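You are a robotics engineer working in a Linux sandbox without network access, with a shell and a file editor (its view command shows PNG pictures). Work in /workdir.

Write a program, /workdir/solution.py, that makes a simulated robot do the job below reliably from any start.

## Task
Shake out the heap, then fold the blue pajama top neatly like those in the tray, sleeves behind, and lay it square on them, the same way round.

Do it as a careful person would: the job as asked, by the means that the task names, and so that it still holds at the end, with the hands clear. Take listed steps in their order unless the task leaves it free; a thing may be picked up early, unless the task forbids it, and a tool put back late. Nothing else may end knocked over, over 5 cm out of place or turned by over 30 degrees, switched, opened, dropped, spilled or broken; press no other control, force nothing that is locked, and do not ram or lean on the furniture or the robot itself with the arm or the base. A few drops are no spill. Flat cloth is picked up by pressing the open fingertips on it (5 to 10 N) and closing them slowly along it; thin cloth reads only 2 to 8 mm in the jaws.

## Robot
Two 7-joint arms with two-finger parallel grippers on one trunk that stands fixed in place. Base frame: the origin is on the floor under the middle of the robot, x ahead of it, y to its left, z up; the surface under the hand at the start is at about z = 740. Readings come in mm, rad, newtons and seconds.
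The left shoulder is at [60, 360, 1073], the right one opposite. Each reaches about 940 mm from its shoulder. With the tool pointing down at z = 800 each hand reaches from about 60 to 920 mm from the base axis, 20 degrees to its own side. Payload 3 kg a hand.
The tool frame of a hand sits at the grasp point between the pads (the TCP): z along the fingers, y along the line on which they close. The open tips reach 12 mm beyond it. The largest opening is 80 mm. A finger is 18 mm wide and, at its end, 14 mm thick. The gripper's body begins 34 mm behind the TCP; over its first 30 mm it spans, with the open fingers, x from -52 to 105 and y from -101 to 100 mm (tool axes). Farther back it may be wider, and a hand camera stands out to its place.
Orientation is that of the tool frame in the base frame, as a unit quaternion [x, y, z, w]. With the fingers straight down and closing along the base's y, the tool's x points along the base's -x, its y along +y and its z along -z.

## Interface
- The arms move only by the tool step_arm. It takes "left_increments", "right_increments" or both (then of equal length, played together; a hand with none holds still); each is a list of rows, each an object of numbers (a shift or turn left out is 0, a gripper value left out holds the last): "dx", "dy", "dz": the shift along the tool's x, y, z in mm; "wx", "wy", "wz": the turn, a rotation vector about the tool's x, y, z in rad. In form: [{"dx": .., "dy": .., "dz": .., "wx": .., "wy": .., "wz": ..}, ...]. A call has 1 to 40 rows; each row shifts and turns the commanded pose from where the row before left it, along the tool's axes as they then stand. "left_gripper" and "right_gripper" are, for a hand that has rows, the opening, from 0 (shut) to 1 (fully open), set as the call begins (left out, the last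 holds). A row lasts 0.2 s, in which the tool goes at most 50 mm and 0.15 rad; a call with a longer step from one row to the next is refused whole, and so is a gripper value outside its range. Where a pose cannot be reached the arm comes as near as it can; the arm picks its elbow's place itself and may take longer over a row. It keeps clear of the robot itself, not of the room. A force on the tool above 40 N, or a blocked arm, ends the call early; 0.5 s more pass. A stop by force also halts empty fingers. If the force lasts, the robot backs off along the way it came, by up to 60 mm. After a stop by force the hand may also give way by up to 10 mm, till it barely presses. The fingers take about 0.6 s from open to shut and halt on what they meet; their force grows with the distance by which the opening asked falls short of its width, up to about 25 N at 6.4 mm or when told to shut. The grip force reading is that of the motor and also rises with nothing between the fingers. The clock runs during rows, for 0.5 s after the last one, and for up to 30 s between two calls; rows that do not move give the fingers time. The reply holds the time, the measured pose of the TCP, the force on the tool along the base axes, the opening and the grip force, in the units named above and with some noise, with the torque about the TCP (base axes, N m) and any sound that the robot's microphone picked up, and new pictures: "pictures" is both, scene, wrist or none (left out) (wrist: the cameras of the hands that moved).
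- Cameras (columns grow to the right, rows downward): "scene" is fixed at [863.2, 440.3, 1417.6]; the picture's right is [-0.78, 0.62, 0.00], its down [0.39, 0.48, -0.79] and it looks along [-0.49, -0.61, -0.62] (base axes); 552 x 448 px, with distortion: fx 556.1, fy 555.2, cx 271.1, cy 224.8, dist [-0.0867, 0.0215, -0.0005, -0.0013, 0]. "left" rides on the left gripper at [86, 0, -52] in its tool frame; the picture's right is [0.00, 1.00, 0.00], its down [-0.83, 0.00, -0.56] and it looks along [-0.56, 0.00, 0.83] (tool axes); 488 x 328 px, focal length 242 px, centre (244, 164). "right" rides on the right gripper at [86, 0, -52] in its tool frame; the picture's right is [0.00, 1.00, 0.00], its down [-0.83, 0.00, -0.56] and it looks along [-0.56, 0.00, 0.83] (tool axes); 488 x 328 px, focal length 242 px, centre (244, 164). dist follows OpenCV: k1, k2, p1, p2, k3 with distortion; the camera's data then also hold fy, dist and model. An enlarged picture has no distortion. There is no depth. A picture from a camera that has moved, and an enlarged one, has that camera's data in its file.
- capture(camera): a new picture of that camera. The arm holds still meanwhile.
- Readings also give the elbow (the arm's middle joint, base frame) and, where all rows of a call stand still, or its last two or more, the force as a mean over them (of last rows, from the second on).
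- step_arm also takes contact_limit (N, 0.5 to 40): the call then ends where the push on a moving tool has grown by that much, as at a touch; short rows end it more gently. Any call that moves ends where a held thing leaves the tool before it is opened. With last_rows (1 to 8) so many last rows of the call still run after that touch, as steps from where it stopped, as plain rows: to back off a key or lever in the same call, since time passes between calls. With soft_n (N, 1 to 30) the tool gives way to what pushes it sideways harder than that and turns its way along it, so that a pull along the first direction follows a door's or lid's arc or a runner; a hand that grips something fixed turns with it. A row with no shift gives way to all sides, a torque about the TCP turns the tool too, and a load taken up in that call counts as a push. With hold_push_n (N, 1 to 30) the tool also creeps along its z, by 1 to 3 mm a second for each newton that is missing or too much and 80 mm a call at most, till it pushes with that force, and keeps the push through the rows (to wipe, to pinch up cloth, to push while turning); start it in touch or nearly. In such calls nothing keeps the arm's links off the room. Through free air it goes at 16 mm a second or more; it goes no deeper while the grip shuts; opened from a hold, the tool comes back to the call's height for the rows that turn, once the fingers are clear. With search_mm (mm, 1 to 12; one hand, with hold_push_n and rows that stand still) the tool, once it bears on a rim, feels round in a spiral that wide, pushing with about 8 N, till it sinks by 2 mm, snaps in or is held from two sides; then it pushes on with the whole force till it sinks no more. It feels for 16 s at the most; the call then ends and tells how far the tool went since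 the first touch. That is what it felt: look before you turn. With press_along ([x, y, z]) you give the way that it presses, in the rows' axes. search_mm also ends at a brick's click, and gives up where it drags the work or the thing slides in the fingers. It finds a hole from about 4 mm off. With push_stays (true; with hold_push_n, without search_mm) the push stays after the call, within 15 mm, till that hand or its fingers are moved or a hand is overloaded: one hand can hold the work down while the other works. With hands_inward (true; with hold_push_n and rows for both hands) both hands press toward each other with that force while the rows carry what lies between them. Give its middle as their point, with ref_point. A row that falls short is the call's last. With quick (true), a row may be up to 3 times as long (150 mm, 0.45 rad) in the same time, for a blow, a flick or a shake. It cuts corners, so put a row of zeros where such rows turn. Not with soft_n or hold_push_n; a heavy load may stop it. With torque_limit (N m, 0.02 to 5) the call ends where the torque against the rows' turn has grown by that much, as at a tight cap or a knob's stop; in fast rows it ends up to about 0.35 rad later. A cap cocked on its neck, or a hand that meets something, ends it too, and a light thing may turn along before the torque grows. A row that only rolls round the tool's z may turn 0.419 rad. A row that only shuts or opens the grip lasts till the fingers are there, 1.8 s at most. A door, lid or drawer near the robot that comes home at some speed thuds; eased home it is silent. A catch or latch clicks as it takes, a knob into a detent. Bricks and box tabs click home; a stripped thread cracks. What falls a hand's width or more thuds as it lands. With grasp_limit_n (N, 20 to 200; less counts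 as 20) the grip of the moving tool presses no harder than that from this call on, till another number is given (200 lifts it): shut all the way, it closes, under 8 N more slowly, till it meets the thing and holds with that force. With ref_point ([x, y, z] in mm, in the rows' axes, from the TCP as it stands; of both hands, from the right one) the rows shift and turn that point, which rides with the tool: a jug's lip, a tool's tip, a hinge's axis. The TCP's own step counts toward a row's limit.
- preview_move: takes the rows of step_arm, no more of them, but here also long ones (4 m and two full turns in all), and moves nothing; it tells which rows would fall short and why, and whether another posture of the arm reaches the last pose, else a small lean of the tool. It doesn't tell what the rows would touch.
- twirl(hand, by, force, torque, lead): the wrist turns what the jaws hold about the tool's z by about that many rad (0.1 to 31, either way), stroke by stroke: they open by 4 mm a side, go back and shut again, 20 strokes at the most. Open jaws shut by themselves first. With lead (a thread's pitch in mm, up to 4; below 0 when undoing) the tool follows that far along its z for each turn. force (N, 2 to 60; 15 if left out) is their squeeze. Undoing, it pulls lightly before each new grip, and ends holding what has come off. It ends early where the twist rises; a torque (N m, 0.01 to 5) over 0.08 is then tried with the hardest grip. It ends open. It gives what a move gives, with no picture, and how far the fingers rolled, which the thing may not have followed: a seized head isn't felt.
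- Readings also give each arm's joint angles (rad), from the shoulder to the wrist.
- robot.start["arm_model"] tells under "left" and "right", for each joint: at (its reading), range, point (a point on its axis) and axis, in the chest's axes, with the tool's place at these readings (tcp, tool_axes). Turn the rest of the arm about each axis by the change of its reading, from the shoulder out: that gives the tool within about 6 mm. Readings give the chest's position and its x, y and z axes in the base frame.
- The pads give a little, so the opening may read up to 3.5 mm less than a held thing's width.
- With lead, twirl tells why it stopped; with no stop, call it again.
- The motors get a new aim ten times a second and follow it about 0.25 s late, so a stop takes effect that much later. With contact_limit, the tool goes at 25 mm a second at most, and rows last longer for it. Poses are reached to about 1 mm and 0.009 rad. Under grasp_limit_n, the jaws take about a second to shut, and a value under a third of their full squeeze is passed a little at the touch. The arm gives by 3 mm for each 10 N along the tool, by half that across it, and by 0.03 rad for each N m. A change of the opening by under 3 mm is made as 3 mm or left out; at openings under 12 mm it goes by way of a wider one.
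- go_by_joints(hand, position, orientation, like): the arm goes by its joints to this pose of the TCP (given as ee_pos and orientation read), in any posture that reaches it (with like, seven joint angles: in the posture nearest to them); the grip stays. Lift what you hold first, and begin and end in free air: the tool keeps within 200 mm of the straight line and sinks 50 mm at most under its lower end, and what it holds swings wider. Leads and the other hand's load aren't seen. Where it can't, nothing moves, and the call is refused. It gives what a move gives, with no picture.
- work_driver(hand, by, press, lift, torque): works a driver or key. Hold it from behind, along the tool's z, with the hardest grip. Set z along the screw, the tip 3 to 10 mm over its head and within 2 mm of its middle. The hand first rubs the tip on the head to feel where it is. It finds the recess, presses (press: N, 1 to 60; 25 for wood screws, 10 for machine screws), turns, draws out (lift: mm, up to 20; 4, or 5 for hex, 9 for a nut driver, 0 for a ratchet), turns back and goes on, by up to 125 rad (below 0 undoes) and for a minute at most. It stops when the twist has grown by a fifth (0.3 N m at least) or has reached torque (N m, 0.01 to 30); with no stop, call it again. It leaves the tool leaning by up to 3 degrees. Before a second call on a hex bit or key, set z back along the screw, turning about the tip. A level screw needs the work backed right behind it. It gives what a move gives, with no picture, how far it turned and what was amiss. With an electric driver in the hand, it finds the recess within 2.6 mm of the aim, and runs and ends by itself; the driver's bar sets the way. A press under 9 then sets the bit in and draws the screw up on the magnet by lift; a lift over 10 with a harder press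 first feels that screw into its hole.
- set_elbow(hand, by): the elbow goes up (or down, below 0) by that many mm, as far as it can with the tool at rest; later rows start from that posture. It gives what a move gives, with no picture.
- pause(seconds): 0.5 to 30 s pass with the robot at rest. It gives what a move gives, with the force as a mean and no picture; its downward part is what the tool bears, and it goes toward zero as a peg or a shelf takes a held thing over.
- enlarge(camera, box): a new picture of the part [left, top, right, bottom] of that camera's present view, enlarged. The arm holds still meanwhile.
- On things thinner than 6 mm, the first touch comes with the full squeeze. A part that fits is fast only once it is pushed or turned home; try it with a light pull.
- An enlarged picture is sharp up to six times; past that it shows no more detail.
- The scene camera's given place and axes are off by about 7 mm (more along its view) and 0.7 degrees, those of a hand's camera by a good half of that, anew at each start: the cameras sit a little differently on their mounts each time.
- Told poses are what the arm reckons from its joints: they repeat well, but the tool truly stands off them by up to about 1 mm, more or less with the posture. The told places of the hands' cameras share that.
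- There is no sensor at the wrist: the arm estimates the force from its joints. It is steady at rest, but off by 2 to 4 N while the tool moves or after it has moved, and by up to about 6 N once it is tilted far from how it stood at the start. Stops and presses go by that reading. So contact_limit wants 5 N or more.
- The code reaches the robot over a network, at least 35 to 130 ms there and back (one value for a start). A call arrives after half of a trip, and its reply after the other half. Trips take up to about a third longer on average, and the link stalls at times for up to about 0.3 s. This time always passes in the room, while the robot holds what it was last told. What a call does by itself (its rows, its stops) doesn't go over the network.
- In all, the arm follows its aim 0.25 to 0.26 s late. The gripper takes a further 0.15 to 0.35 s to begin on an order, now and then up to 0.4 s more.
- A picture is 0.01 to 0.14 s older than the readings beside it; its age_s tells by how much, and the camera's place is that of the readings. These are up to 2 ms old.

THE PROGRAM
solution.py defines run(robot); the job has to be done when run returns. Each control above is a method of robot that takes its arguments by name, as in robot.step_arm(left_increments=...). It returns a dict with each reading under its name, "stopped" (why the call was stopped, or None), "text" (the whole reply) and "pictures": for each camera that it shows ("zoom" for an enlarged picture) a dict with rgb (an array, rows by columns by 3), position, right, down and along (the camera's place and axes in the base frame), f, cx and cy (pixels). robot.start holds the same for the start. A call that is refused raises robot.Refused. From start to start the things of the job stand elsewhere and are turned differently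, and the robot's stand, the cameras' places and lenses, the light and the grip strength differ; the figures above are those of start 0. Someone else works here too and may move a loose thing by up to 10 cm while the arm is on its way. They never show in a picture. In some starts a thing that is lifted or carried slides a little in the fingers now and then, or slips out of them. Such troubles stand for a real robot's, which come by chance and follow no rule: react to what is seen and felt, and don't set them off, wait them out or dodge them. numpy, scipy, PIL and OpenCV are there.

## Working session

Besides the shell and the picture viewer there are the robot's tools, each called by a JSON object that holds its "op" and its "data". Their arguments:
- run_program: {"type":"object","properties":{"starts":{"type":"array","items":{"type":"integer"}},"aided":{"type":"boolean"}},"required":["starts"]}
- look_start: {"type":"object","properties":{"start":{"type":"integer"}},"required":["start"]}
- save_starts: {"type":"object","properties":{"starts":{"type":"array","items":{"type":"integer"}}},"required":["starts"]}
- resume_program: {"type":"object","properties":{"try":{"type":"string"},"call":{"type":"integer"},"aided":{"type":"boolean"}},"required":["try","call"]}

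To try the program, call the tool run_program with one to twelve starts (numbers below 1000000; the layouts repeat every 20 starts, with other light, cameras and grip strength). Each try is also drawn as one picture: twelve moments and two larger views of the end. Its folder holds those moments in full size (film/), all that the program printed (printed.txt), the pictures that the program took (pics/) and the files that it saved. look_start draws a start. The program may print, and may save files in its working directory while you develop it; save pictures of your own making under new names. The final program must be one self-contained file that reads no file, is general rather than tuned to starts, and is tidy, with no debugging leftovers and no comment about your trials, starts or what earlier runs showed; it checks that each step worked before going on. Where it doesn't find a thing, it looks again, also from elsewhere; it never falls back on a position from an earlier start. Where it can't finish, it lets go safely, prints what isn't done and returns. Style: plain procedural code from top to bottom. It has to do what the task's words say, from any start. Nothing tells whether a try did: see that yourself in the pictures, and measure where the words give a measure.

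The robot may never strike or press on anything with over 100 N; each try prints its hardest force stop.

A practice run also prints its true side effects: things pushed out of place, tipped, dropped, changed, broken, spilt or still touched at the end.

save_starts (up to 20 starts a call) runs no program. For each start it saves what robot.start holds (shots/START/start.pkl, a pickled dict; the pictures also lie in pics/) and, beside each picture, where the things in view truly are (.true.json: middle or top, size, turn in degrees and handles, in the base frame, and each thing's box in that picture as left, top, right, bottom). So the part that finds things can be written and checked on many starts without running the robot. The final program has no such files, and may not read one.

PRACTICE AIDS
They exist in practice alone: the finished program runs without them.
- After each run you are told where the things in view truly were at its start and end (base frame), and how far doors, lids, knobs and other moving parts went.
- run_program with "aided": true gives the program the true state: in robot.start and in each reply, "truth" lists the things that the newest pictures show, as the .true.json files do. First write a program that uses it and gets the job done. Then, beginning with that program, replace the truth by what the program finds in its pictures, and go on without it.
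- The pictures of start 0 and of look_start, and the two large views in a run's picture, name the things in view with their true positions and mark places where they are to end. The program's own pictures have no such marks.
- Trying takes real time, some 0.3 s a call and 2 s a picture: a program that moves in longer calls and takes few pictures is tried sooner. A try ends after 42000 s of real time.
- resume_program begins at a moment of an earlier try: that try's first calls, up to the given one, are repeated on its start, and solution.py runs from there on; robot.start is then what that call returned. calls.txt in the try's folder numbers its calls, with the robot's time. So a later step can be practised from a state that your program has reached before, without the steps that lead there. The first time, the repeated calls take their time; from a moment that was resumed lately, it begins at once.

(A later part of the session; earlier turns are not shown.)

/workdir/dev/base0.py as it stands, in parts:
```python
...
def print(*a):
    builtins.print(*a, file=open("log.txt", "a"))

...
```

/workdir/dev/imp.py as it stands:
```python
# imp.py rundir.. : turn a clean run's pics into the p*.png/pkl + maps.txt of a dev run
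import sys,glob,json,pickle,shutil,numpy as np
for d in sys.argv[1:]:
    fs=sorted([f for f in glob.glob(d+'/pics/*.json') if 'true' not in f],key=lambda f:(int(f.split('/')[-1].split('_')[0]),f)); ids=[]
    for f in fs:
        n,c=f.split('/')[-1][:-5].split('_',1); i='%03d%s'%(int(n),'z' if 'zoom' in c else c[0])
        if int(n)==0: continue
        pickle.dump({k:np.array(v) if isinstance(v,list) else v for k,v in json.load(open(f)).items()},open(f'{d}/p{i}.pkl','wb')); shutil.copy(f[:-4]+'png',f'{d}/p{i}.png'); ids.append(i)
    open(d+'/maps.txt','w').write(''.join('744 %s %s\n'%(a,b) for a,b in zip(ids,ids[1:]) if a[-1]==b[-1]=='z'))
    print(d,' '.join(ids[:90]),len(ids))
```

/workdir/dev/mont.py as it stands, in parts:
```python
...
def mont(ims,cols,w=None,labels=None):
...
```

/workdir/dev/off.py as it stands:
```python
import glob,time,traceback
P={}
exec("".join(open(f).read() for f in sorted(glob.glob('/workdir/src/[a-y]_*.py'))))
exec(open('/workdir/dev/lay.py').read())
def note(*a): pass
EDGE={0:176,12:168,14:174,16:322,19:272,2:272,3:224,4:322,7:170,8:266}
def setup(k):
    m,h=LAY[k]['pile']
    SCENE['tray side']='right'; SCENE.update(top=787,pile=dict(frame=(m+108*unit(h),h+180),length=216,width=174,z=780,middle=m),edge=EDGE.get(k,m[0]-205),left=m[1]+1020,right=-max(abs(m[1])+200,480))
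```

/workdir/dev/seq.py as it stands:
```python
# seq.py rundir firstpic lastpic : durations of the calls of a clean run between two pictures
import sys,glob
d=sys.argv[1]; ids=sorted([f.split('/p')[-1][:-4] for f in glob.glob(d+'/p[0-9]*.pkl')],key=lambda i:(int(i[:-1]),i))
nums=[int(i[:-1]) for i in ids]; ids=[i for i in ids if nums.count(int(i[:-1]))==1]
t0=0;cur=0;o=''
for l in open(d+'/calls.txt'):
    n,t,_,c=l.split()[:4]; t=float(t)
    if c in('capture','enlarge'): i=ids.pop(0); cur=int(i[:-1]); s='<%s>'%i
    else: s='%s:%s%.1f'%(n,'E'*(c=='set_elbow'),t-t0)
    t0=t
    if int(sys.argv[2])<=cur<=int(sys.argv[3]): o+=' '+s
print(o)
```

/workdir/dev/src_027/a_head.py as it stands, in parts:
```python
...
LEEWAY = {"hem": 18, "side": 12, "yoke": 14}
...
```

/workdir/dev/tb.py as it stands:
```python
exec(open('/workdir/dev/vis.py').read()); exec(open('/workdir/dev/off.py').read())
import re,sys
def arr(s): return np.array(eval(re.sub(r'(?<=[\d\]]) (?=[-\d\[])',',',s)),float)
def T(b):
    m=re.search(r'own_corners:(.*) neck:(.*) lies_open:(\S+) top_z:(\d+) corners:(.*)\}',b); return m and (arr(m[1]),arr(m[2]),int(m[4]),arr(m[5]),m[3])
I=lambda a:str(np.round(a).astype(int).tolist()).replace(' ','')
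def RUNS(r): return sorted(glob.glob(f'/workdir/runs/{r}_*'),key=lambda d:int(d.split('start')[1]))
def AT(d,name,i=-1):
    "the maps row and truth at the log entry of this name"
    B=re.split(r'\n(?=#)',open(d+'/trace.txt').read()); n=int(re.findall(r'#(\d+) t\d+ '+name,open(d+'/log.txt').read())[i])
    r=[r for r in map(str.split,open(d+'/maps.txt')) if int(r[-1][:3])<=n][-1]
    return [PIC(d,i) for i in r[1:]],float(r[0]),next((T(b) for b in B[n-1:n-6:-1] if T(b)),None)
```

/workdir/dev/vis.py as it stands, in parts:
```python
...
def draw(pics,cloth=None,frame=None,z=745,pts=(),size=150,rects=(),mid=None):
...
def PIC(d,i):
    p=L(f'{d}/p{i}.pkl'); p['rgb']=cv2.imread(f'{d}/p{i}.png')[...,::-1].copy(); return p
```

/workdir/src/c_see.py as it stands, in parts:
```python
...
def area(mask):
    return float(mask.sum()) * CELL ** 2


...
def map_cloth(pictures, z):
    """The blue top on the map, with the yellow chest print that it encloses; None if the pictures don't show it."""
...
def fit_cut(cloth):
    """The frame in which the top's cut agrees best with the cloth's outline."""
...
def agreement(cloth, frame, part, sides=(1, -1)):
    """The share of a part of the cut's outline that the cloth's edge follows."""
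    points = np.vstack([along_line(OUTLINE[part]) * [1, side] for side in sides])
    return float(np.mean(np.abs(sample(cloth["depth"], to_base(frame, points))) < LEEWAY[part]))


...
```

```bash
cd /workdir && python3 dev/fin.py 027; python3 dev/imp.py runs/027_* | awk '{print $1, $NF}' | tr '\n' ' '; echo; python3 dev/cl.py 027
```

```text
4002 221x170 box[222,184] excess 9 fill 0.97 turn 0 print 3104 edges[6,-10,-12,5]
4003 238x176 box[238,200] excess 14 fill 0.96 turn 0 print 2940 edges[8,6,2,6]
4004 229x186 box[231,191] excess 3 fill 0.95 turn 2 print 2896 edges[2,5,2,3]
4005 235x187 box[236,208] excess 11 fill 0.95 turn -1 print 3636 edges[8,1,1,19]
4006 221x174 box[223,185] excess 7 fill 0.96 turn 1 print 3032 edges[-3,-5,-4,2]
4008 231x180 box[233,195] excess 8 fill 0.96 turn -0 print 2952 edges[6,-5,-2,11]
4009 233x180 box[237,189] excess 4 fill 0.97 turn 3 print 3120 edges[3,5,5,-3]
4010 226x169 box[227,177] excess 5 fill 0.95 turn 2 print 3012 edges[-5,4,7,-16]
4013 233x171 box[239,179] excess 6 fill 0.96 turn 1 print 3920 edges[11,-13,-1,2]
4014 227x175 box[230,185] excess 7 fill 0.97 turn -0 print 3160 edges[5,-1,-4,-2]
4016 224x177 box[226,196] excess 12 fill 0.94 turn 4 print 3084 edges[4,-1,1,6]
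4018 227x187 box[230,197] excess 7 fill 0.96 turn 1 print 4068 edges[2,6,-1,2]

runs/027_start4002 52 runs/027_start4003 52 runs/027_start4004 52 runs/027_start4005 52 runs/027_start4006 52 runs/027_start4008 66 runs/027_start4009 52 runs/027_start4010 52 runs/027_start4013 52 runs/027_start4014 52 runs/027_start4016 52 runs/027_start4018 52 
4002 pile 214x174 z775 table 210x169 =211x172/10 p0[2,-14,-13,14] =218x170/9 p-1[-4,-9,3,18] =222x172/9 p-0[3,-3,-7,2]
4003 pile 217x174 z775 table 211x172 =229x175/11 p-9[6,-1,-4,11] =233x176/14 p-6[-4,3,8,11] =240x178/14 p-8[6,7,5,11]
4004 pile 218x177 z772 table 205x178 =223x185/4 p-4[1,15,-1,0] =224x185/5 p-2[-9,14,12,3] =233x190/2 p-1[5,4,1,2]
4005 pile 218x176 z783 table 212x180 =218x183/14 p2[2,1,-11,18] =226x183/12 p3[-2,-2,7,20] =232x186/11 p2[5,6,1,14]
4006 pile 214x172 z774 table 216x174 =213x172/9 p-2[-4,1,-5,1] =212x175/7 p0[-16,0,5,4] =222x174/7 p1[3,0,-4,3]
4008 pile 214x174 z779 table 215x163 =220x176/10 p-3[8,-6,-12,14] =223x178/9 p-4[0,-6,4,18] =231x180/9 p-3[10,2,-2,8]
4009 pile 217x175 z776 table 208x165 =226x181/5 p-9[7,0,-7,4] =235x183/5 p-11[5,2,4,3] =234x182/5 p-10[8,4,1,0]
4010 pile 215x174 z777 table 212x164 =219x165/8 p-14[-3,6,-5,-14] =218x167/6 p-8[-13,10,13,-13] =227x169/6 p-7[0,3,2,-10]
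4013 pile 216x174 z781 table 212x173 =226x168/5 p13[13,-13,-10,5] =229x168/7 p13[3,-6,3,3] =233x171/6 p12[12,-6,0,0]
4014 pile 216x175 z775 table 207x172 =219x178/8 p0[4,0,-8,3] =223x180/5 p2[-2,0,2,1] =227x177/5 p2[2,-1,0,1]
4016 pile 216x175 z777 table 225x164 =226x181/6 p5[-5,-12,2,17] =226x178/10 p1[-20,-12,12,22] =226x178/13 p3[6,7,2,3]
4018 pile 216x175 z789 table 215x178 =223x184/7 p4[7,5,-11,6] =225x184/9 p5[-1,5,-1,8] =225x184/7 p4[5,5,-5,4]
```

View /workdir/dev/fin_027.png

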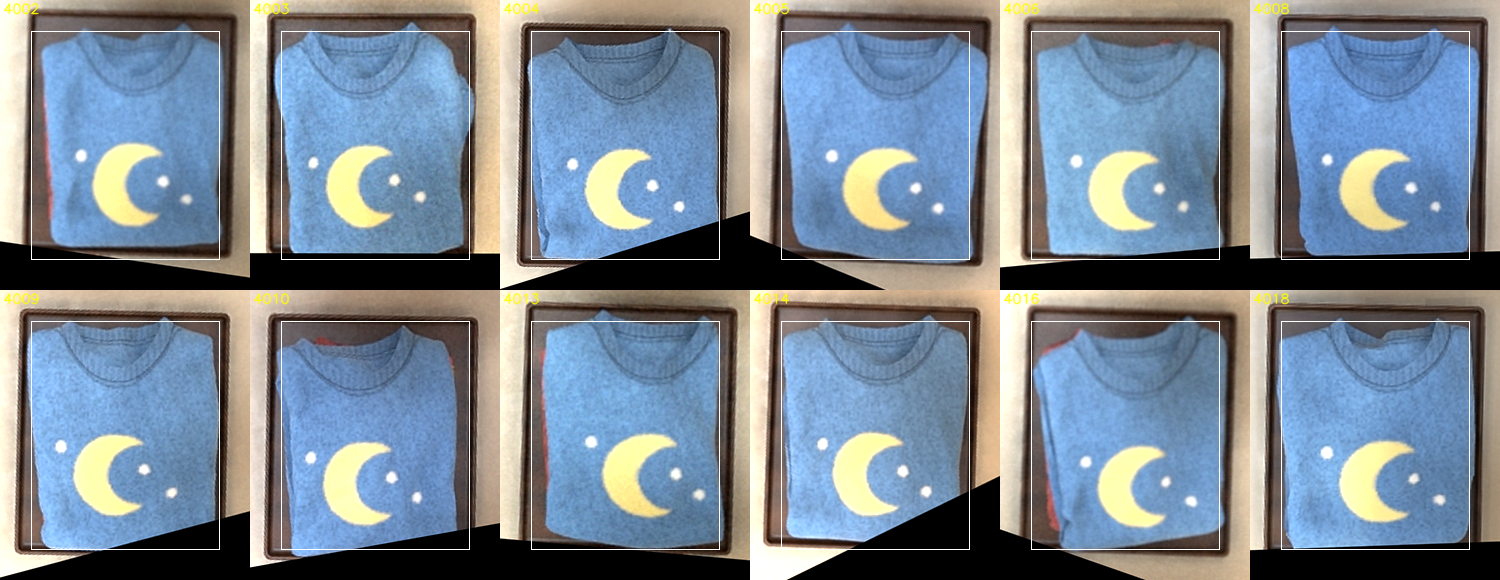

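```bash
cd /workdir && cat > dev/zs.py <<'E'
# zs.py rundir... : every close-up map of a clean run (after imp.py)
exec(open('/workdir/dev/tb.py').read()); ims=[];labs=[]
for d in sys.argv[1:]:
  ids=sorted([f.split('/p')[-1][:-4] for f in glob.glob(d+'/p[0-9]*.pkl')],key=lambda i:(int(i[:-1]),i)); print(' '.join(ids))
  for a,b in zip(ids,ids[1:]):
    if a[-1]==b[-1]=='z':
        p=[PIC(d,a),PIC(d,b)]; c=map_cloth(p,744); f=fit_cut(c); ims.append(draw(p,c,f if area(c['mask'])>80000 else None,size=170)); labs.append(d[-4:]+' '+a+' %dk '%(area(c['mask'])/1000)+''.join('%d'%min(9,10*agreement(c,f,x)) for x in LEEWAY))
cv2.imwrite('/tmp/m.png',mont(ims,6,250,labs))
E
python3 dev/zs.py runs/027_start4008 runs/027_start4016
```

```text
004r 007r 009r 025l 030l 031r 033l 034r 035z 036z 039l 040r 068l 069r 070z 072z 077l 078r 093l 094r 095z 096z 101r 103r 108l 109r 110z 111z 116l 117r 142l 143r 144z 145z 148l 149r 161l 162r 163z 164z 168l 169r 181l 182r 183z 184z 188l 189r 213l 214r 215z 216z 221r 223r 227l 228r 229z 230z 235l 236r 262r 264r 273r 275r 285r 287r
004r 007r 009r 023l 026l 027r 028z 029z 031l 032r 053l 054r 055z 056z 059l 060r 076l 077r 078z 079z 081l 082r 094l 095r 096z 097z 101l 102r 111l 112r 113z 114z 117l 118r 130l 131r 132z 133z 136r 138r 140l 141r 142z 143z 147l 148r 166r 168r 177r 179r 189r 191r
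```

View /tmp/m.png

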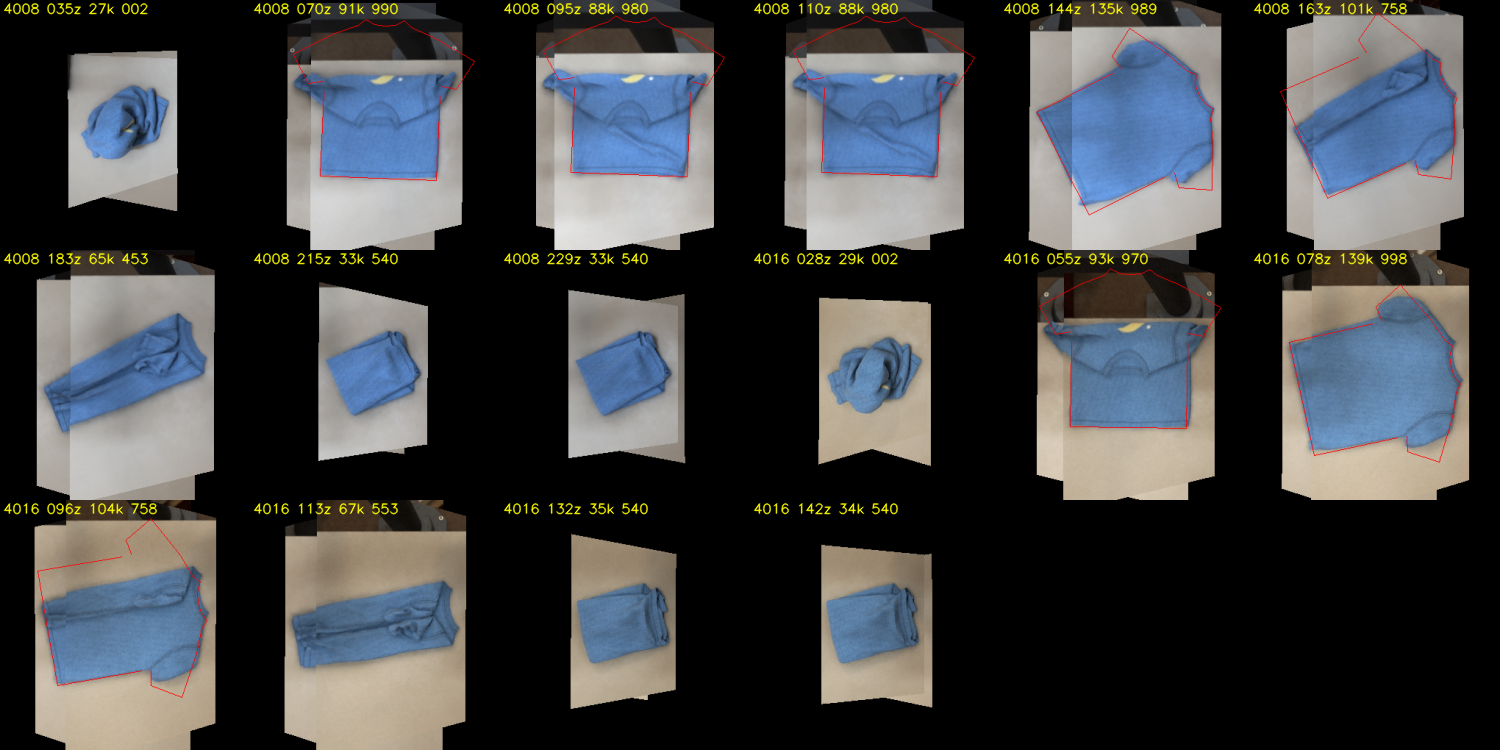

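```bash
cd /workdir && python3 dev/seq.py runs/027_start4008 72 142; sed -n 66,84p runs/027_start4008/calls.txt; ls runs/027_start4008/film; cmp solution.py dev/solution_027.py
```

```text
 <072z> 60:3.9 61:2.4 62:0.9 <077l> <078r> 65:1.7 66:1.2 67:1.2 68:5.6 69:1.4 70:2.2 71:1.5 72:1.6 73:1.7 74:0.9 75:1.4 <093l> <094r> <095z> <096z> 80:1.7 81:1.6 82:1.4 <101r> 84:1.4 <103r> 86:1.8 87:1.6 88:1.2 <108l> <109r> <110z> <111z> 93:3.2 94:1.6 95:1.0 <116l> <117r> 98:1.5 99:1.2 100:1.2 101:5.7 102:1.6 103:1.6 104:1.6 105:E1.0 106:2.0 107:2.4 108:1.6 109:2.4 110:1.8 111:2.2 112:2.0 113:2.6 114:1.6 115:1.6 116:1.1 <142l>
66 89.7 s step_arm
67 90.9 s step_arm
68 96.5 s step_arm
69 97.9 s step_arm
70 100.1 s step_arm
71 101.6 s step_arm
72 103.2 s step_arm
73 104.9 s step_arm
74 105.8 s step_arm
75 107.2 s step_arm
76 107.3 s capture
77 107.4 s capture
78 107.6 s enlarge
79 107.7 s enlarge
80 109.4 s step_arm
81 111.0 s step_arm
82 112.4 s step_arm
83 112.5 s capture
84 113.9 s step_arm
00_0s.png
01_24s.png
02_43s.png
03_68s.png
04_86s.png
05_109s.png
06_129s.png
07_162s.png
08_192s.png
09_238s.png
10_280s.png
11_344s.png
```

{"op": "run_program", "data": {"starts": [5000,5001,5007,5008,5011,5012,5015,5017,5019,5027,5033,5036]}}

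```text
start 5000: the program ran to its end; ended at 246 s after 160 calls; force stops 0; side effects: none; picture: runs/028_start5000/film.png
truly, at the start (base frame, mm): blue pajama top middle [562.0, 17.0, 772.0], its own corners (two of the hem, then the upper outer ends) [[484.0, 33.0, 741.0], [557.0, 22.0, 741.0], [585.0, -91.0, 741.0], [528.0, 106.0, 741.0]], the middle of its top edge [638.0, -26.0, 745.0], 20% lying open; folded red pajama top middle [398.0, -373.0, 776.0], turned -61.0 degrees; folded yellow pajama top middle [401.0, -384.0, 755.0], turned -63.0 degrees; valet tray middle [400.0, -378.0, 747.0], turned -62.0 degrees
truly, at the end (base frame, mm): blue pajama top middle [385.0, -382.0, 799.0], its own corners (two of the hem, then the upper outer ends) [[453.0, -319.0, 795.0], [484.0, -370.0, 793.0], [421.0, -429.0, 800.0], [394.0, -349.0, 796.0]], the middle of its top edge [489.0, -330.0, 788.0], 27% lying open; folded red pajama top middle [399.0, -373.0, 776.0], turned -61.0 degrees
The top is folded and lies on the pile.

start 5001: the program ran to its end; ended at 259 s after 181 calls; force stops 0; side effects: none; picture: runs/028_start5001/film.png
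truly, at the start (base frame, mm): blue pajama top middle [662.0, 170.0, 772.0], its own corners (two of the hem, then the upper outer ends) [[583.0, 176.0, 741.0], [656.0, 174.0, 741.0], [698.0, 65.0, 741.0], [619.0, 254.0, 741.0]], the middle of its top edge [742.0, 135.0, 745.0], 20% lying open; folded red pajama top middle [434.0, -211.0, 776.0], turned -86.0 degrees; folded yellow pajama top middle [436.0, -217.0, 755.0], turned -89.0 degrees; valet tray middle [433.0, -216.0, 747.0], turned -88.0 degrees
truly, at the end (base frame, mm): blue pajama top middle [432.0, -210.0, 799.0], its own corners (two of the hem, then the upper outer ends) [[531.0, -157.0, 793.0], [517.0, -241.0, 797.0], [464.0, -269.0, 795.0], [446.0, -172.0, 801.0]], the middle of its top edge [542.0, -196.0, 788.0], 26% lying open; folded red pajama top middle [434.0, -211.0, 776.0], turned -86.0 degrees; folded yellow pajama top middle [436.0, -217.0, 755.0], turned -89.0 degrees
The top is folded and lies on the pile.

start 5007: the program ran to its end; ended at 293 s after 198 calls; force stops 0; side effects: none; picture: runs/028_start5007/film.png
truly, at the start (base frame, mm): blue pajama top middle [651.0, -122.0, 772.0], its own corners (two of the hem, then the upper outer ends) [[577.0, -94.0, 741.0], [647.0, -116.0, 741.0], [657.0, -232.0, 741.0], [632.0, -29.0, 741.0]], the middle of its top edge [719.0, -176.0, 745.0], 20% lying open; folded red pajama top middle [382.0, -351.0, 776.0], turned -106.0 degrees; folded yellow pajama top middle [378.0, -358.0, 755.0], turned -109.0 degrees; valet tray middle [380.0, -355.0, 747.0], turned -107.0 degrees
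truly, at the end (base frame, mm): blue pajama top middle [384.0, -352.0, 800.0], its own corners (two of the hem, then the upper outer ends) [[505.0, -294.0, 784.0], [443.0, -416.0, 792.0], [363.0, -435.0, 797.0], [428.0, -316.0, 801.0]], the middle of its top edge [483.0, -394.0, 788.0], 27% lying open; folded red pajama top middle [382.0, -351.0, 776.0], turned -106.0 degrees
The top is folded and lies on the pile.

start 5008: the program ran to its end; ended at 1307 s after 943 calls; force stops 0; side effects: none; picture: runs/028_start5008/film.png
truly, at the start (base frame, mm): blue pajama top middle [704.0, -213.0, 772.0], its own corners (two of the hem, then the upper outer ends) [[625.0, -205.0, 741.0], [698.0, -209.0, 741.0], [738.0, -318.0, 741.0], [662.0, -129.0, 741.0]], the middle of its top edge [784.0, -249.0, 745.0], 21% lying open; folded red pajama top middle [476.0, -488.0, 776.0], turned -92.0 degrees; folded yellow pajama top middle [475.0, -499.0, 755.0], turned -94.0 degrees; valet tray middle [475.0, -493.0, 747.0], turned -93.0 degrees
truly, at the end (base frame, mm): blue pajama top middle [523.0, 107.0, 756.0], its own corners (two of the hem, then the upper outer ends) [[323.0, 206.0, 759.0], [525.0, 47.0, 777.0], [677.0, -49.0, 741.0], [581.0, 161.0, 765.0]], the middle of its top edge [596.0, 29.0, 742.0], 33% lying open
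The job is not done: stopped in row 3 (left hand): the arm was blocked (forearm on something outside); the commanded pose is now the measured one.

start 5011: the program ran to its end; ended at 270 s after 169 calls; force stops 0; side effects: none; picture: runs/028_start5011/film.png
truly, at the start (base frame, mm): blue pajama top middle [679.0, 74.0, 772.0], its own corners (two of the hem, then the upper outer ends) [[600.0, 87.0, 741.0], [673.0, 79.0, 741.0], [707.0, -32.0, 741.0], [641.0, 161.0, 741.0]], the middle of its top edge [756.0, 34.0, 745.0], 21% lying open; folded red pajama top middle [437.0, -301.0, 776.0], turned -91.0 degrees; folded yellow pajama top middle [435.0, -311.0, 755.0], turned -93.0 degrees; valet tray middle [435.0, -306.0, 747.0], turned -92.0 degrees
truly, at the end (base frame, mm): blue pajama top middle [434.0, -305.0, 800.0], its own corners (two of the hem, then the upper outer ends) [[533.0, -270.0, 789.0], [508.0, -333.0, 804.0], [450.0, -387.0, 801.0], [471.0, -281.0, 803.0]], the middle of its top edge [534.0, -307.0, 788.0], 25% lying open; folded red pajama top middle [436.0, -301.0, 776.0], turned -91.0 degrees; folded yellow pajama top middle [435.0, -311.0, 755.0], turned -93.0 degrees; valet tray middle [435.0, -306.0, 747.0], turned -92.0 degrees
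The top is folded and lies on the pile.

start 5012: the program ran to its end; ended at 254 s after 167 calls; force stops 0; side effects: none; picture: runs/028_start5012/film.png
truly, at the start (base frame, mm): blue pajama top middle [630.0, 3.0, 772.0], its own corners (two of the hem, then the upper outer ends) [[556.0, 32.0, 741.0], [625.0, 9.0, 741.0], [633.0, -107.0, 741.0], [612.0, 96.0, 741.0]], the middle of its top edge [696.0, -53.0, 745.0], 21% lying open; folded red pajama top middle [376.0, -413.0, 776.0], turned -65.0 degrees; folded yellow pajama top middle [379.0, -423.0, 755.0], turned -67.0 degrees; valet tray middle [377.0, -418.0, 747.0], turned -66.0 degrees
truly, at the end (base frame, mm): blue pajama top middle [371.0, -414.0, 799.0], its own corners (two of the hem, then the upper outer ends) [[418.0, -323.0, 789.0], [471.0, -418.0, 791.0], [415.0, -438.0, 798.0], [379.0, -364.0, 804.0]], the middle of its top edge [479.0, -365.0, 787.0], 29% lying open
The top is folded and lies on the pile.

start 5015: the program ran to its end; ended at 256 s after 172 calls; force stops 0; side effects: none; picture: runs/028_start5015/film.png
truly, at the start (base frame, mm): blue pajama top middle [686.0, 125.0, 772.0], its own corners (two of the hem, then the upper outer ends) [[608.0, 116.0, 741.0], [679.0, 128.0, 741.0], [741.0, 30.0, 741.0], [627.0, 199.0, 741.0]], the middle of its top edge [772.0, 107.0, 745.0], 21% lying open; folded red pajama top middle [511.0, -288.0, 776.0], turned -112.0 degrees; folded yellow pajama top middle [505.0, -291.0, 755.0], turned -115.0 degrees; valet tray middle [508.0, -293.0, 747.0], turned -113.0 degrees
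truly, at the end (base frame, mm): blue pajama top middle [510.0, -289.0, 800.0], its own corners (two of the hem, then the upper outer ends) [[600.0, -292.0, 796.0], [584.0, -355.0, 799.0], [525.0, -339.0, 798.0], [534.0, -272.0, 795.0]], the middle of its top edge [607.0, -351.0, 787.0], 28% lying open; folded red pajama top middle [511.0, -288.0, 776.0], turned -112.0 degrees; folded yellow pajama top middle [505.0, -291.0, 755.0], turned -115.0 degrees; valet tray middle [508.0, -293.0, 747.0], turned -113.0 degrees
The top is folded and lies on the pile.

start 5017: the program ran to its end; ended at 277 s after 181 calls; force stops 0; side effects: none; picture: runs/028_start5017/film.png
truly, at the start (base frame, mm): blue pajama top middle [641.0, 15.0, 772.0], its own corners (two of the hem, then the upper outer ends) [[565.0, -7.0, 741.0], [634.0, 17.0, 741.0], [711.0, -71.0, 741.0], [570.0, 78.0, 741.0]], the middle of its top edge [728.0, 11.0, 745.0], 21% lying open; folded red pajama top middle [461.0, -247.0, 776.0], turned -91.0 degrees; folded yellow pajama top middle [459.0, -257.0, 755.0], turned -94.0 degrees; valet tray middle [459.0, -251.0, 747.0], turned -92.0 degrees
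truly, at the end (base frame, mm): blue pajama top middle [461.0, -246.0, 799.0], its own corners (two of the hem, then the upper outer ends) [[547.0, -210.0, 791.0], [541.0, -294.0, 791.0], [483.0, -261.0, 798.0], [479.0, -195.0, 801.0]], the middle of its top edge [580.0, -239.0, 782.0], 29% lying open; folded red pajama top middle [461.0, -247.0, 776.0], turned -91.0 degrees; folded yellow pajama top middle [459.0, -257.0, 755.0], turned -94.0 degrees; valet tray middle [459.0, -251.0, 747.0], turned -92.0 degrees
The top is folded and lies on the pile.

start 5019: the program ran to its end; ended at 276 s after 193 calls; force stops 0; side effects: none; picture: runs/028_start5019/film.png
truly, at the start (base frame, mm): blue pajama top middle [745.0, 177.0, 772.0], its own corners (two of the hem, then the upper outer ends) [[670.0, 205.0, 741.0], [740.0, 183.0, 741.0], [750.0, 67.0, 741.0], [726.0, 270.0, 741.0]], the middle of its top edge [812.0, 122.0, 745.0], 21% lying open; folded red pajama top middle [478.0, -188.0, 776.0], turned -86.0 degrees; folded yellow pajama top middle [480.0, -195.0, 755.0], turned -89.0 degrees; valet tray middle [477.0, -193.0, 747.0], turned -87.0 degrees
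truly, at the end (base frame, mm): blue pajama top middle [471.0, -189.0, 801.0], its own corners (two of the hem, then the upper outer ends) [[552.0, -150.0, 791.0], [551.0, -213.0, 791.0], [481.0, -233.0, 809.0], [506.0, -137.0, 803.0]], the middle of its top edge [585.0, -178.0, 788.0], 26% lying open; folded red pajama top middle [478.0, -188.0, 776.0], turned -86.0 degrees; folded yellow pajama top middle [480.0, -195.0, 755.0], turned -89.0 degrees; valet tray middle [477.0, -193.0, 747.0], turned -87.0 degrees
The top is folded and lies on the pile.

start 5027: the program ran to its end; ended at 255 s after 167 calls; force stops 0; side effects: none; picture: runs/028_start5027/film.png
truly, at the start (base frame, mm): blue pajama top middle [651.0, -122.0, 772.0], its own corners (two of the hem, then the upper outer ends) [[577.0, -94.0, 741.0], [647.0, -116.0, 741.0], [657.0, -232.0, 741.0], [632.0, -29.0, 741.0]], the middle of its top edge [719.0, -176.0, 745.0], 20% lying open; folded red pajama top middle [382.0, -351.0, 776.0], turned -106.0 degrees; valet tray middle [380.0, -355.0, 747.0], turned -107.0 degrees
truly, at the end (base frame, mm): blue pajama top middle [377.0, -350.0, 800.0], its own corners (two of the hem, then the upper outer ends) [[474.0, -358.0, 798.0], [450.0, -410.0, 794.0], [397.0, -391.0, 795.0], [408.0, -320.0, 804.0]], the middle of its top edge [482.0, -375.0, 795.0], 26% lying open; folded red pajama top middle [382.0, -350.0, 776.0], turned -106.0 degrees
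The top is folded and lies on the pile.

start 5033: the program ran to its end; ended at 252 s after 162 calls; force stops 0; side effects: none; picture: runs/028_start5033/film.png
truly, at the start (base frame, mm): blue pajama top middle [656.0, -139.0, 772.0], its own corners (two of the hem, then the upper outer ends) [[577.0, -146.0, 741.0], [649.0, -135.0, 741.0], [709.0, -235.0, 741.0], [598.0, -64.0, 741.0]], the middle of its top edge [740.0, -159.0, 745.0], 20% lying open; folded red pajama top middle [455.0, -400.0, 776.0], turned -85.0 degrees; folded yellow pajama top middle [457.0, -406.0, 755.0], turned -88.0 degrees; valet tray middle [454.0, -405.0, 747.0], turned -86.0 degrees
truly, at the end (base frame, mm): blue pajama top middle [455.0, -404.0, 800.0], its own corners (two of the hem, then the upper outer ends) [[541.0, -347.0, 803.0], [543.0, -444.0, 791.0], [487.0, -425.0, 800.0], [469.0, -378.0, 803.0]], the middle of its top edge [569.0, -395.0, 788.0], 28% lying open; folded red pajama top middle [455.0, -400.0, 776.0], turned -85.0 degrees
The top is folded and lies on the pile.

start 5036: the program ran to its end; ended at 246 s after 169 calls; force stops 0; side effects: none; picture: runs/028_start5036/film.png
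truly, at the start (base frame, mm): blue pajama top middle [710.0, 20.0, 772.0], its own corners (two of the hem, then the upper outer ends) [[634.0, 44.0, 741.0], [705.0, 26.0, 741.0], [721.0, -89.0, 741.0], [686.0, 112.0, 741.0]], the middle of its top edge [781.0, -31.0, 745.0], 21% lying open; folded red pajama top middle [547.0, -437.0, 776.0], turned -71.0 degrees; folded yellow pajama top middle [549.0, -442.0, 755.0], turned -74.0 degrees; valet tray middle [547.0, -442.0, 747.0], turned -73.0 degrees
truly, at the end (base frame, mm): blue pajama top middle [537.0, -442.0, 801.0], its own corners (two of the hem, then the upper outer ends) [[612.0, -394.0, 791.0], [622.0, -475.0, 788.0], [571.0, -488.0, 804.0], [549.0, -402.0, 799.0]], the middle of its top edge [650.0, -400.0, 788.0], 28% lying open; folded red pajama top middle [547.0, -437.0, 776.0], turned -71.0 degrees
The top is folded and lies on the pile.
```

```bash
cd /workdir && python3 dev/fin.py 028; python3 dev/imp.py runs/028_* | awk '{print $1, $NF}' | tr '\n' ' '; echo; python3 dev/cl.py 028
```

```text
5000 238x180 box[241,190] excess 5 fill 0.95 turn 3 print 3532 edges[0,7,9,-3]
5001 222x170 box[224,185] excess 9 fill 0.98 turn 1 print 3240 edges[3,-2,-8,-2]
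5007 225x185 box[229,200] excess 9 fill 0.95 turn 2 print 2680 edges[11,10,-14,4]
5008 246x117 box[265,162] excess 34 fill 0.92 turn -29 print 0 edges[-60,597,67,-617]
5011 222x171 box[224,181] excess 7 fill 0.96 turn 3 print 2624 edges[6,-6,-15,2]
5012 236x184 box[238,196] excess 8 fill 0.97 turn 2 print 3844 edges[3,9,9,-2]
5015 230x188 box[232,202] excess 9 fill 0.97 turn -1 print 3248 edges[11,4,-8,9]
5017 232x183 box[234,196] excess 7 fill 0.99 turn 4 print 3264 edges[13,8,-5,2]
5019 233x171 box[238,180] excess 7 fill 0.96 turn 3 print 3204 edges[5,-4,1,-4]
5027 233x173 box[236,190] excess 9 fill 0.97 turn 0 print 3352 edges[5,-1,2,2]
5033 229x183 box[232,193] excess 6 fill 0.96 turn 1 print 3596 edges[6,-1,-4,5]
5036 235x176 box[238,190] excess 10 fill 0.96 turn 3 print 3104 edges[5,0,7,0]

runs/028_start5000 52 runs/028_start5001 52 runs/028_start5007 64 runs/028_start5008 205 runs/028_start5011 52 runs/028_start5012 52 runs/028_start5015 52 runs/028_start5017 52 runs/028_start5019 52 runs/028_start5027 52 runs/028_start5033 52 runs/028_start5036 52 
5000 pile 217x176 z785 table 208x179 =220x181/3 p-2[1,21,-5,-17] =224x181/5 p0[-12,19,19,-1] =234x179/5 p2[2,2,6,-2]
5001 pile 214x174 z776 table 208x161 =216x169/9 p-9[3,6,-10,-6] =222x168/9 p-6[0,5,-3,-6] =223x171/10 p-5[5,3,-7,-1]
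5007 pile 218x176 z771 table 208x177 =223x191/9 p1[10,14,-18,6] =227x190/7 p1[-1,14,-4,4] =227x188/9 p1[8,11,-8,8]
5008 pile 216x174 z776 table 211x161 =233x192/6 p-13[12,-1,-6,18] =246x195/4 p-15[10,-1,13,15] =253x196/5 p-16[14,3,14,16]
5011 pile 214x172 z771 table 207x162 =218x175/11 p-0[6,4,-16,4] =220x174/11 p2[-2,2,-4,4] =225x173/8 p0[6,0,-8,2]
5012 pile 218x176 z784 table 220x174 =230x185/7 p-3[9,15,-2,-4] =237x185/7 p1[6,13,5,-3] =235x183/8 p3[7,7,0,0]
5015 pile 217x174 z779 table 213x181 =222x187/7 p8[10,6,-14,8] =230x189/7 p8[4,5,-1,8] =230x189/9 p7[10,7,-7,9]
5017 pile 217x174 z778 table 210x177 =226x183/8 p-9[11,11,-10,1] =232x186/7 p-8[9,11,0,-1] =232x183/7 p-8[13,8,-6,2]
5019 pile 216x174 z775 table 213x167 =229x174/4 p-4[3,11,0,-11] =236x174/5 p-4[-1,11,7,-7] =237x171/7 p-1[9,0,2,-4]
5027 pile 217x174 z781 table 220x172 =222x166/15 p-2[1,-9,3,12] =220x170/13 p-1[-10,-9,12,12] =233x173/9 p-1[2,1,5,1]
5033 pile 214x173 z783 table 213x172 =219x175/10 p4[11,-7,-13,13] =224x179/9 p3[3,-3,1,13] =228x181/5 p3[10,2,-4,5]
5036 pile 214x174 z778 table 209x172 =231x180/6 p-9[6,8,0,-2] =233x178/10 p-5[-1,8,9,-1] =236x176/11 p-5[10,4,5,0]
/workdir/dev/fin.py:11: RuntimeWarning: divide by zero encountered in scalar divide
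  im=cv2.remap(p['rgb'],q[...,0],q[...,1],cv2.INTER_CUBIC)[...,::-1]; im=np.clip(im*(200/np.median(im[80:220,60:180,0])),0,255).astype(np.uint8).copy(); cv2.rectangle(im,(125-94,145-114),(125+94,145+114),(255,255,255))
/workdir/dev/fin.py:11: RuntimeWarning: invalid value encountered in multiply
  im=cv2.remap(p['rgb'],q[...,0],q[...,1],cv2.INTER_CUBIC)[...,::-1]; im=np.clip(im*(200/np.median(im[80:220,60:180,0])),0,255).astype(np.uint8).copy(); cv2.rectangle(im,(125-94,145-114),(125+94,145+114),(255,255,255))
/workdir/dev/fin.py:11: RuntimeWarning: invalid value encountered in cast
  im=cv2.remap(p['rgb'],q[...,0],q[...,1],cv2.INTER_CUBIC)[...,::-1]; im=np.clip(im*(200/np.median(im[80:220,60:180,0])),0,255).astype(np.uint8).copy(); cv2.rectangle(im,(125-94,145-114),(125+94,145+114),(255,255,255))
```

View /workdir/dev/fin_028.png

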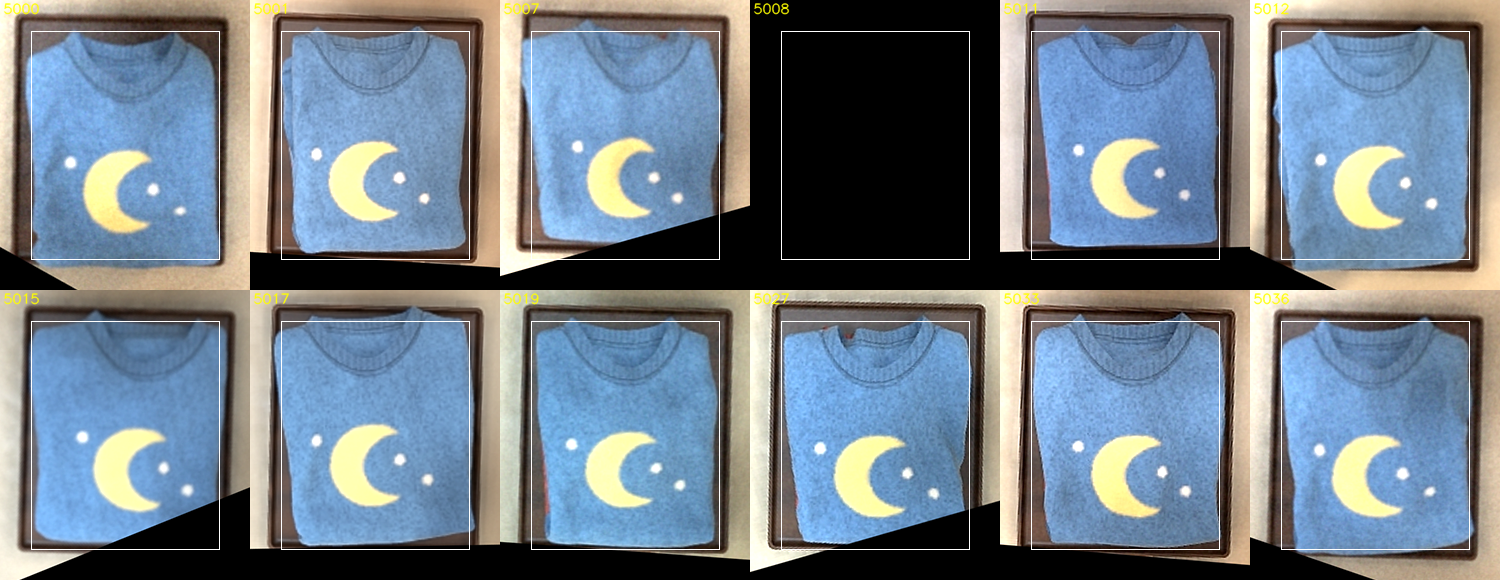

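```bash
cd /workdir; cmp solution.py dev/solution_027.py; ls runs/028_start5008 | grep -v "^p[0-9]"; python3 dev/zs.py runs/028_start5008
```

```text
calls.txt
film
film.png
maps.txt
pics
printed.txt
solution.py
004r 007r 009r 027l 032l 033r 035l 036r 037z 038z 041l 042r 074l 075r 076z 077z 082l 083r 109l 110r 111z 112z 116l 117r 128l 129r 130z 131z 137l 138r 148l 149r 150z 151z 155l 156r 176l 177r 178z 179z 184r 186r 190l 191r 192z 193z 197l 198r 224r 227r 239r 242r 254r 257r 269l 270r 272l 273r 275l 276r 278l 279r 281l 282r 285l 286r 289l 290r 293l 294r 295z 296z 302r 321l 322r 323z 324z 331r 351l 352r 353z 354z 356l 357r 387l 388r 389z 390z 398l 399r 430l 431r 432z 433z 437r 455l 456r 457z 458z 463r 480l 481r 482z 483z 485l 486r 511l 512r 513z 514z 517l 518r 543l 544r 545z 546z 549r 565l 566r 567z 568z 573l 587l 588r 589z 590z 593l 594r 622l 623r 624z 625z 630l 631r 663l 664r 665z 666z 670r 672r 676l 677r 678z 679z 682r 699l 700r 701z 702z 706l 721l 722r 723z 724z 727l 728r 753l 754r 755z 756z 761l 762r 791l 792r 793z 794z 798l 813l 814r 815z 816z 821l 839l 840r 841z 842z 847l 848r 889l 890r 891z 892z 899r 902r 907l 908r 909z 910z 914r 935l 936r 937z 938z 944r 947r 952l 953r 954z 955z 961l 978l 979r 980z 981z 989l
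```

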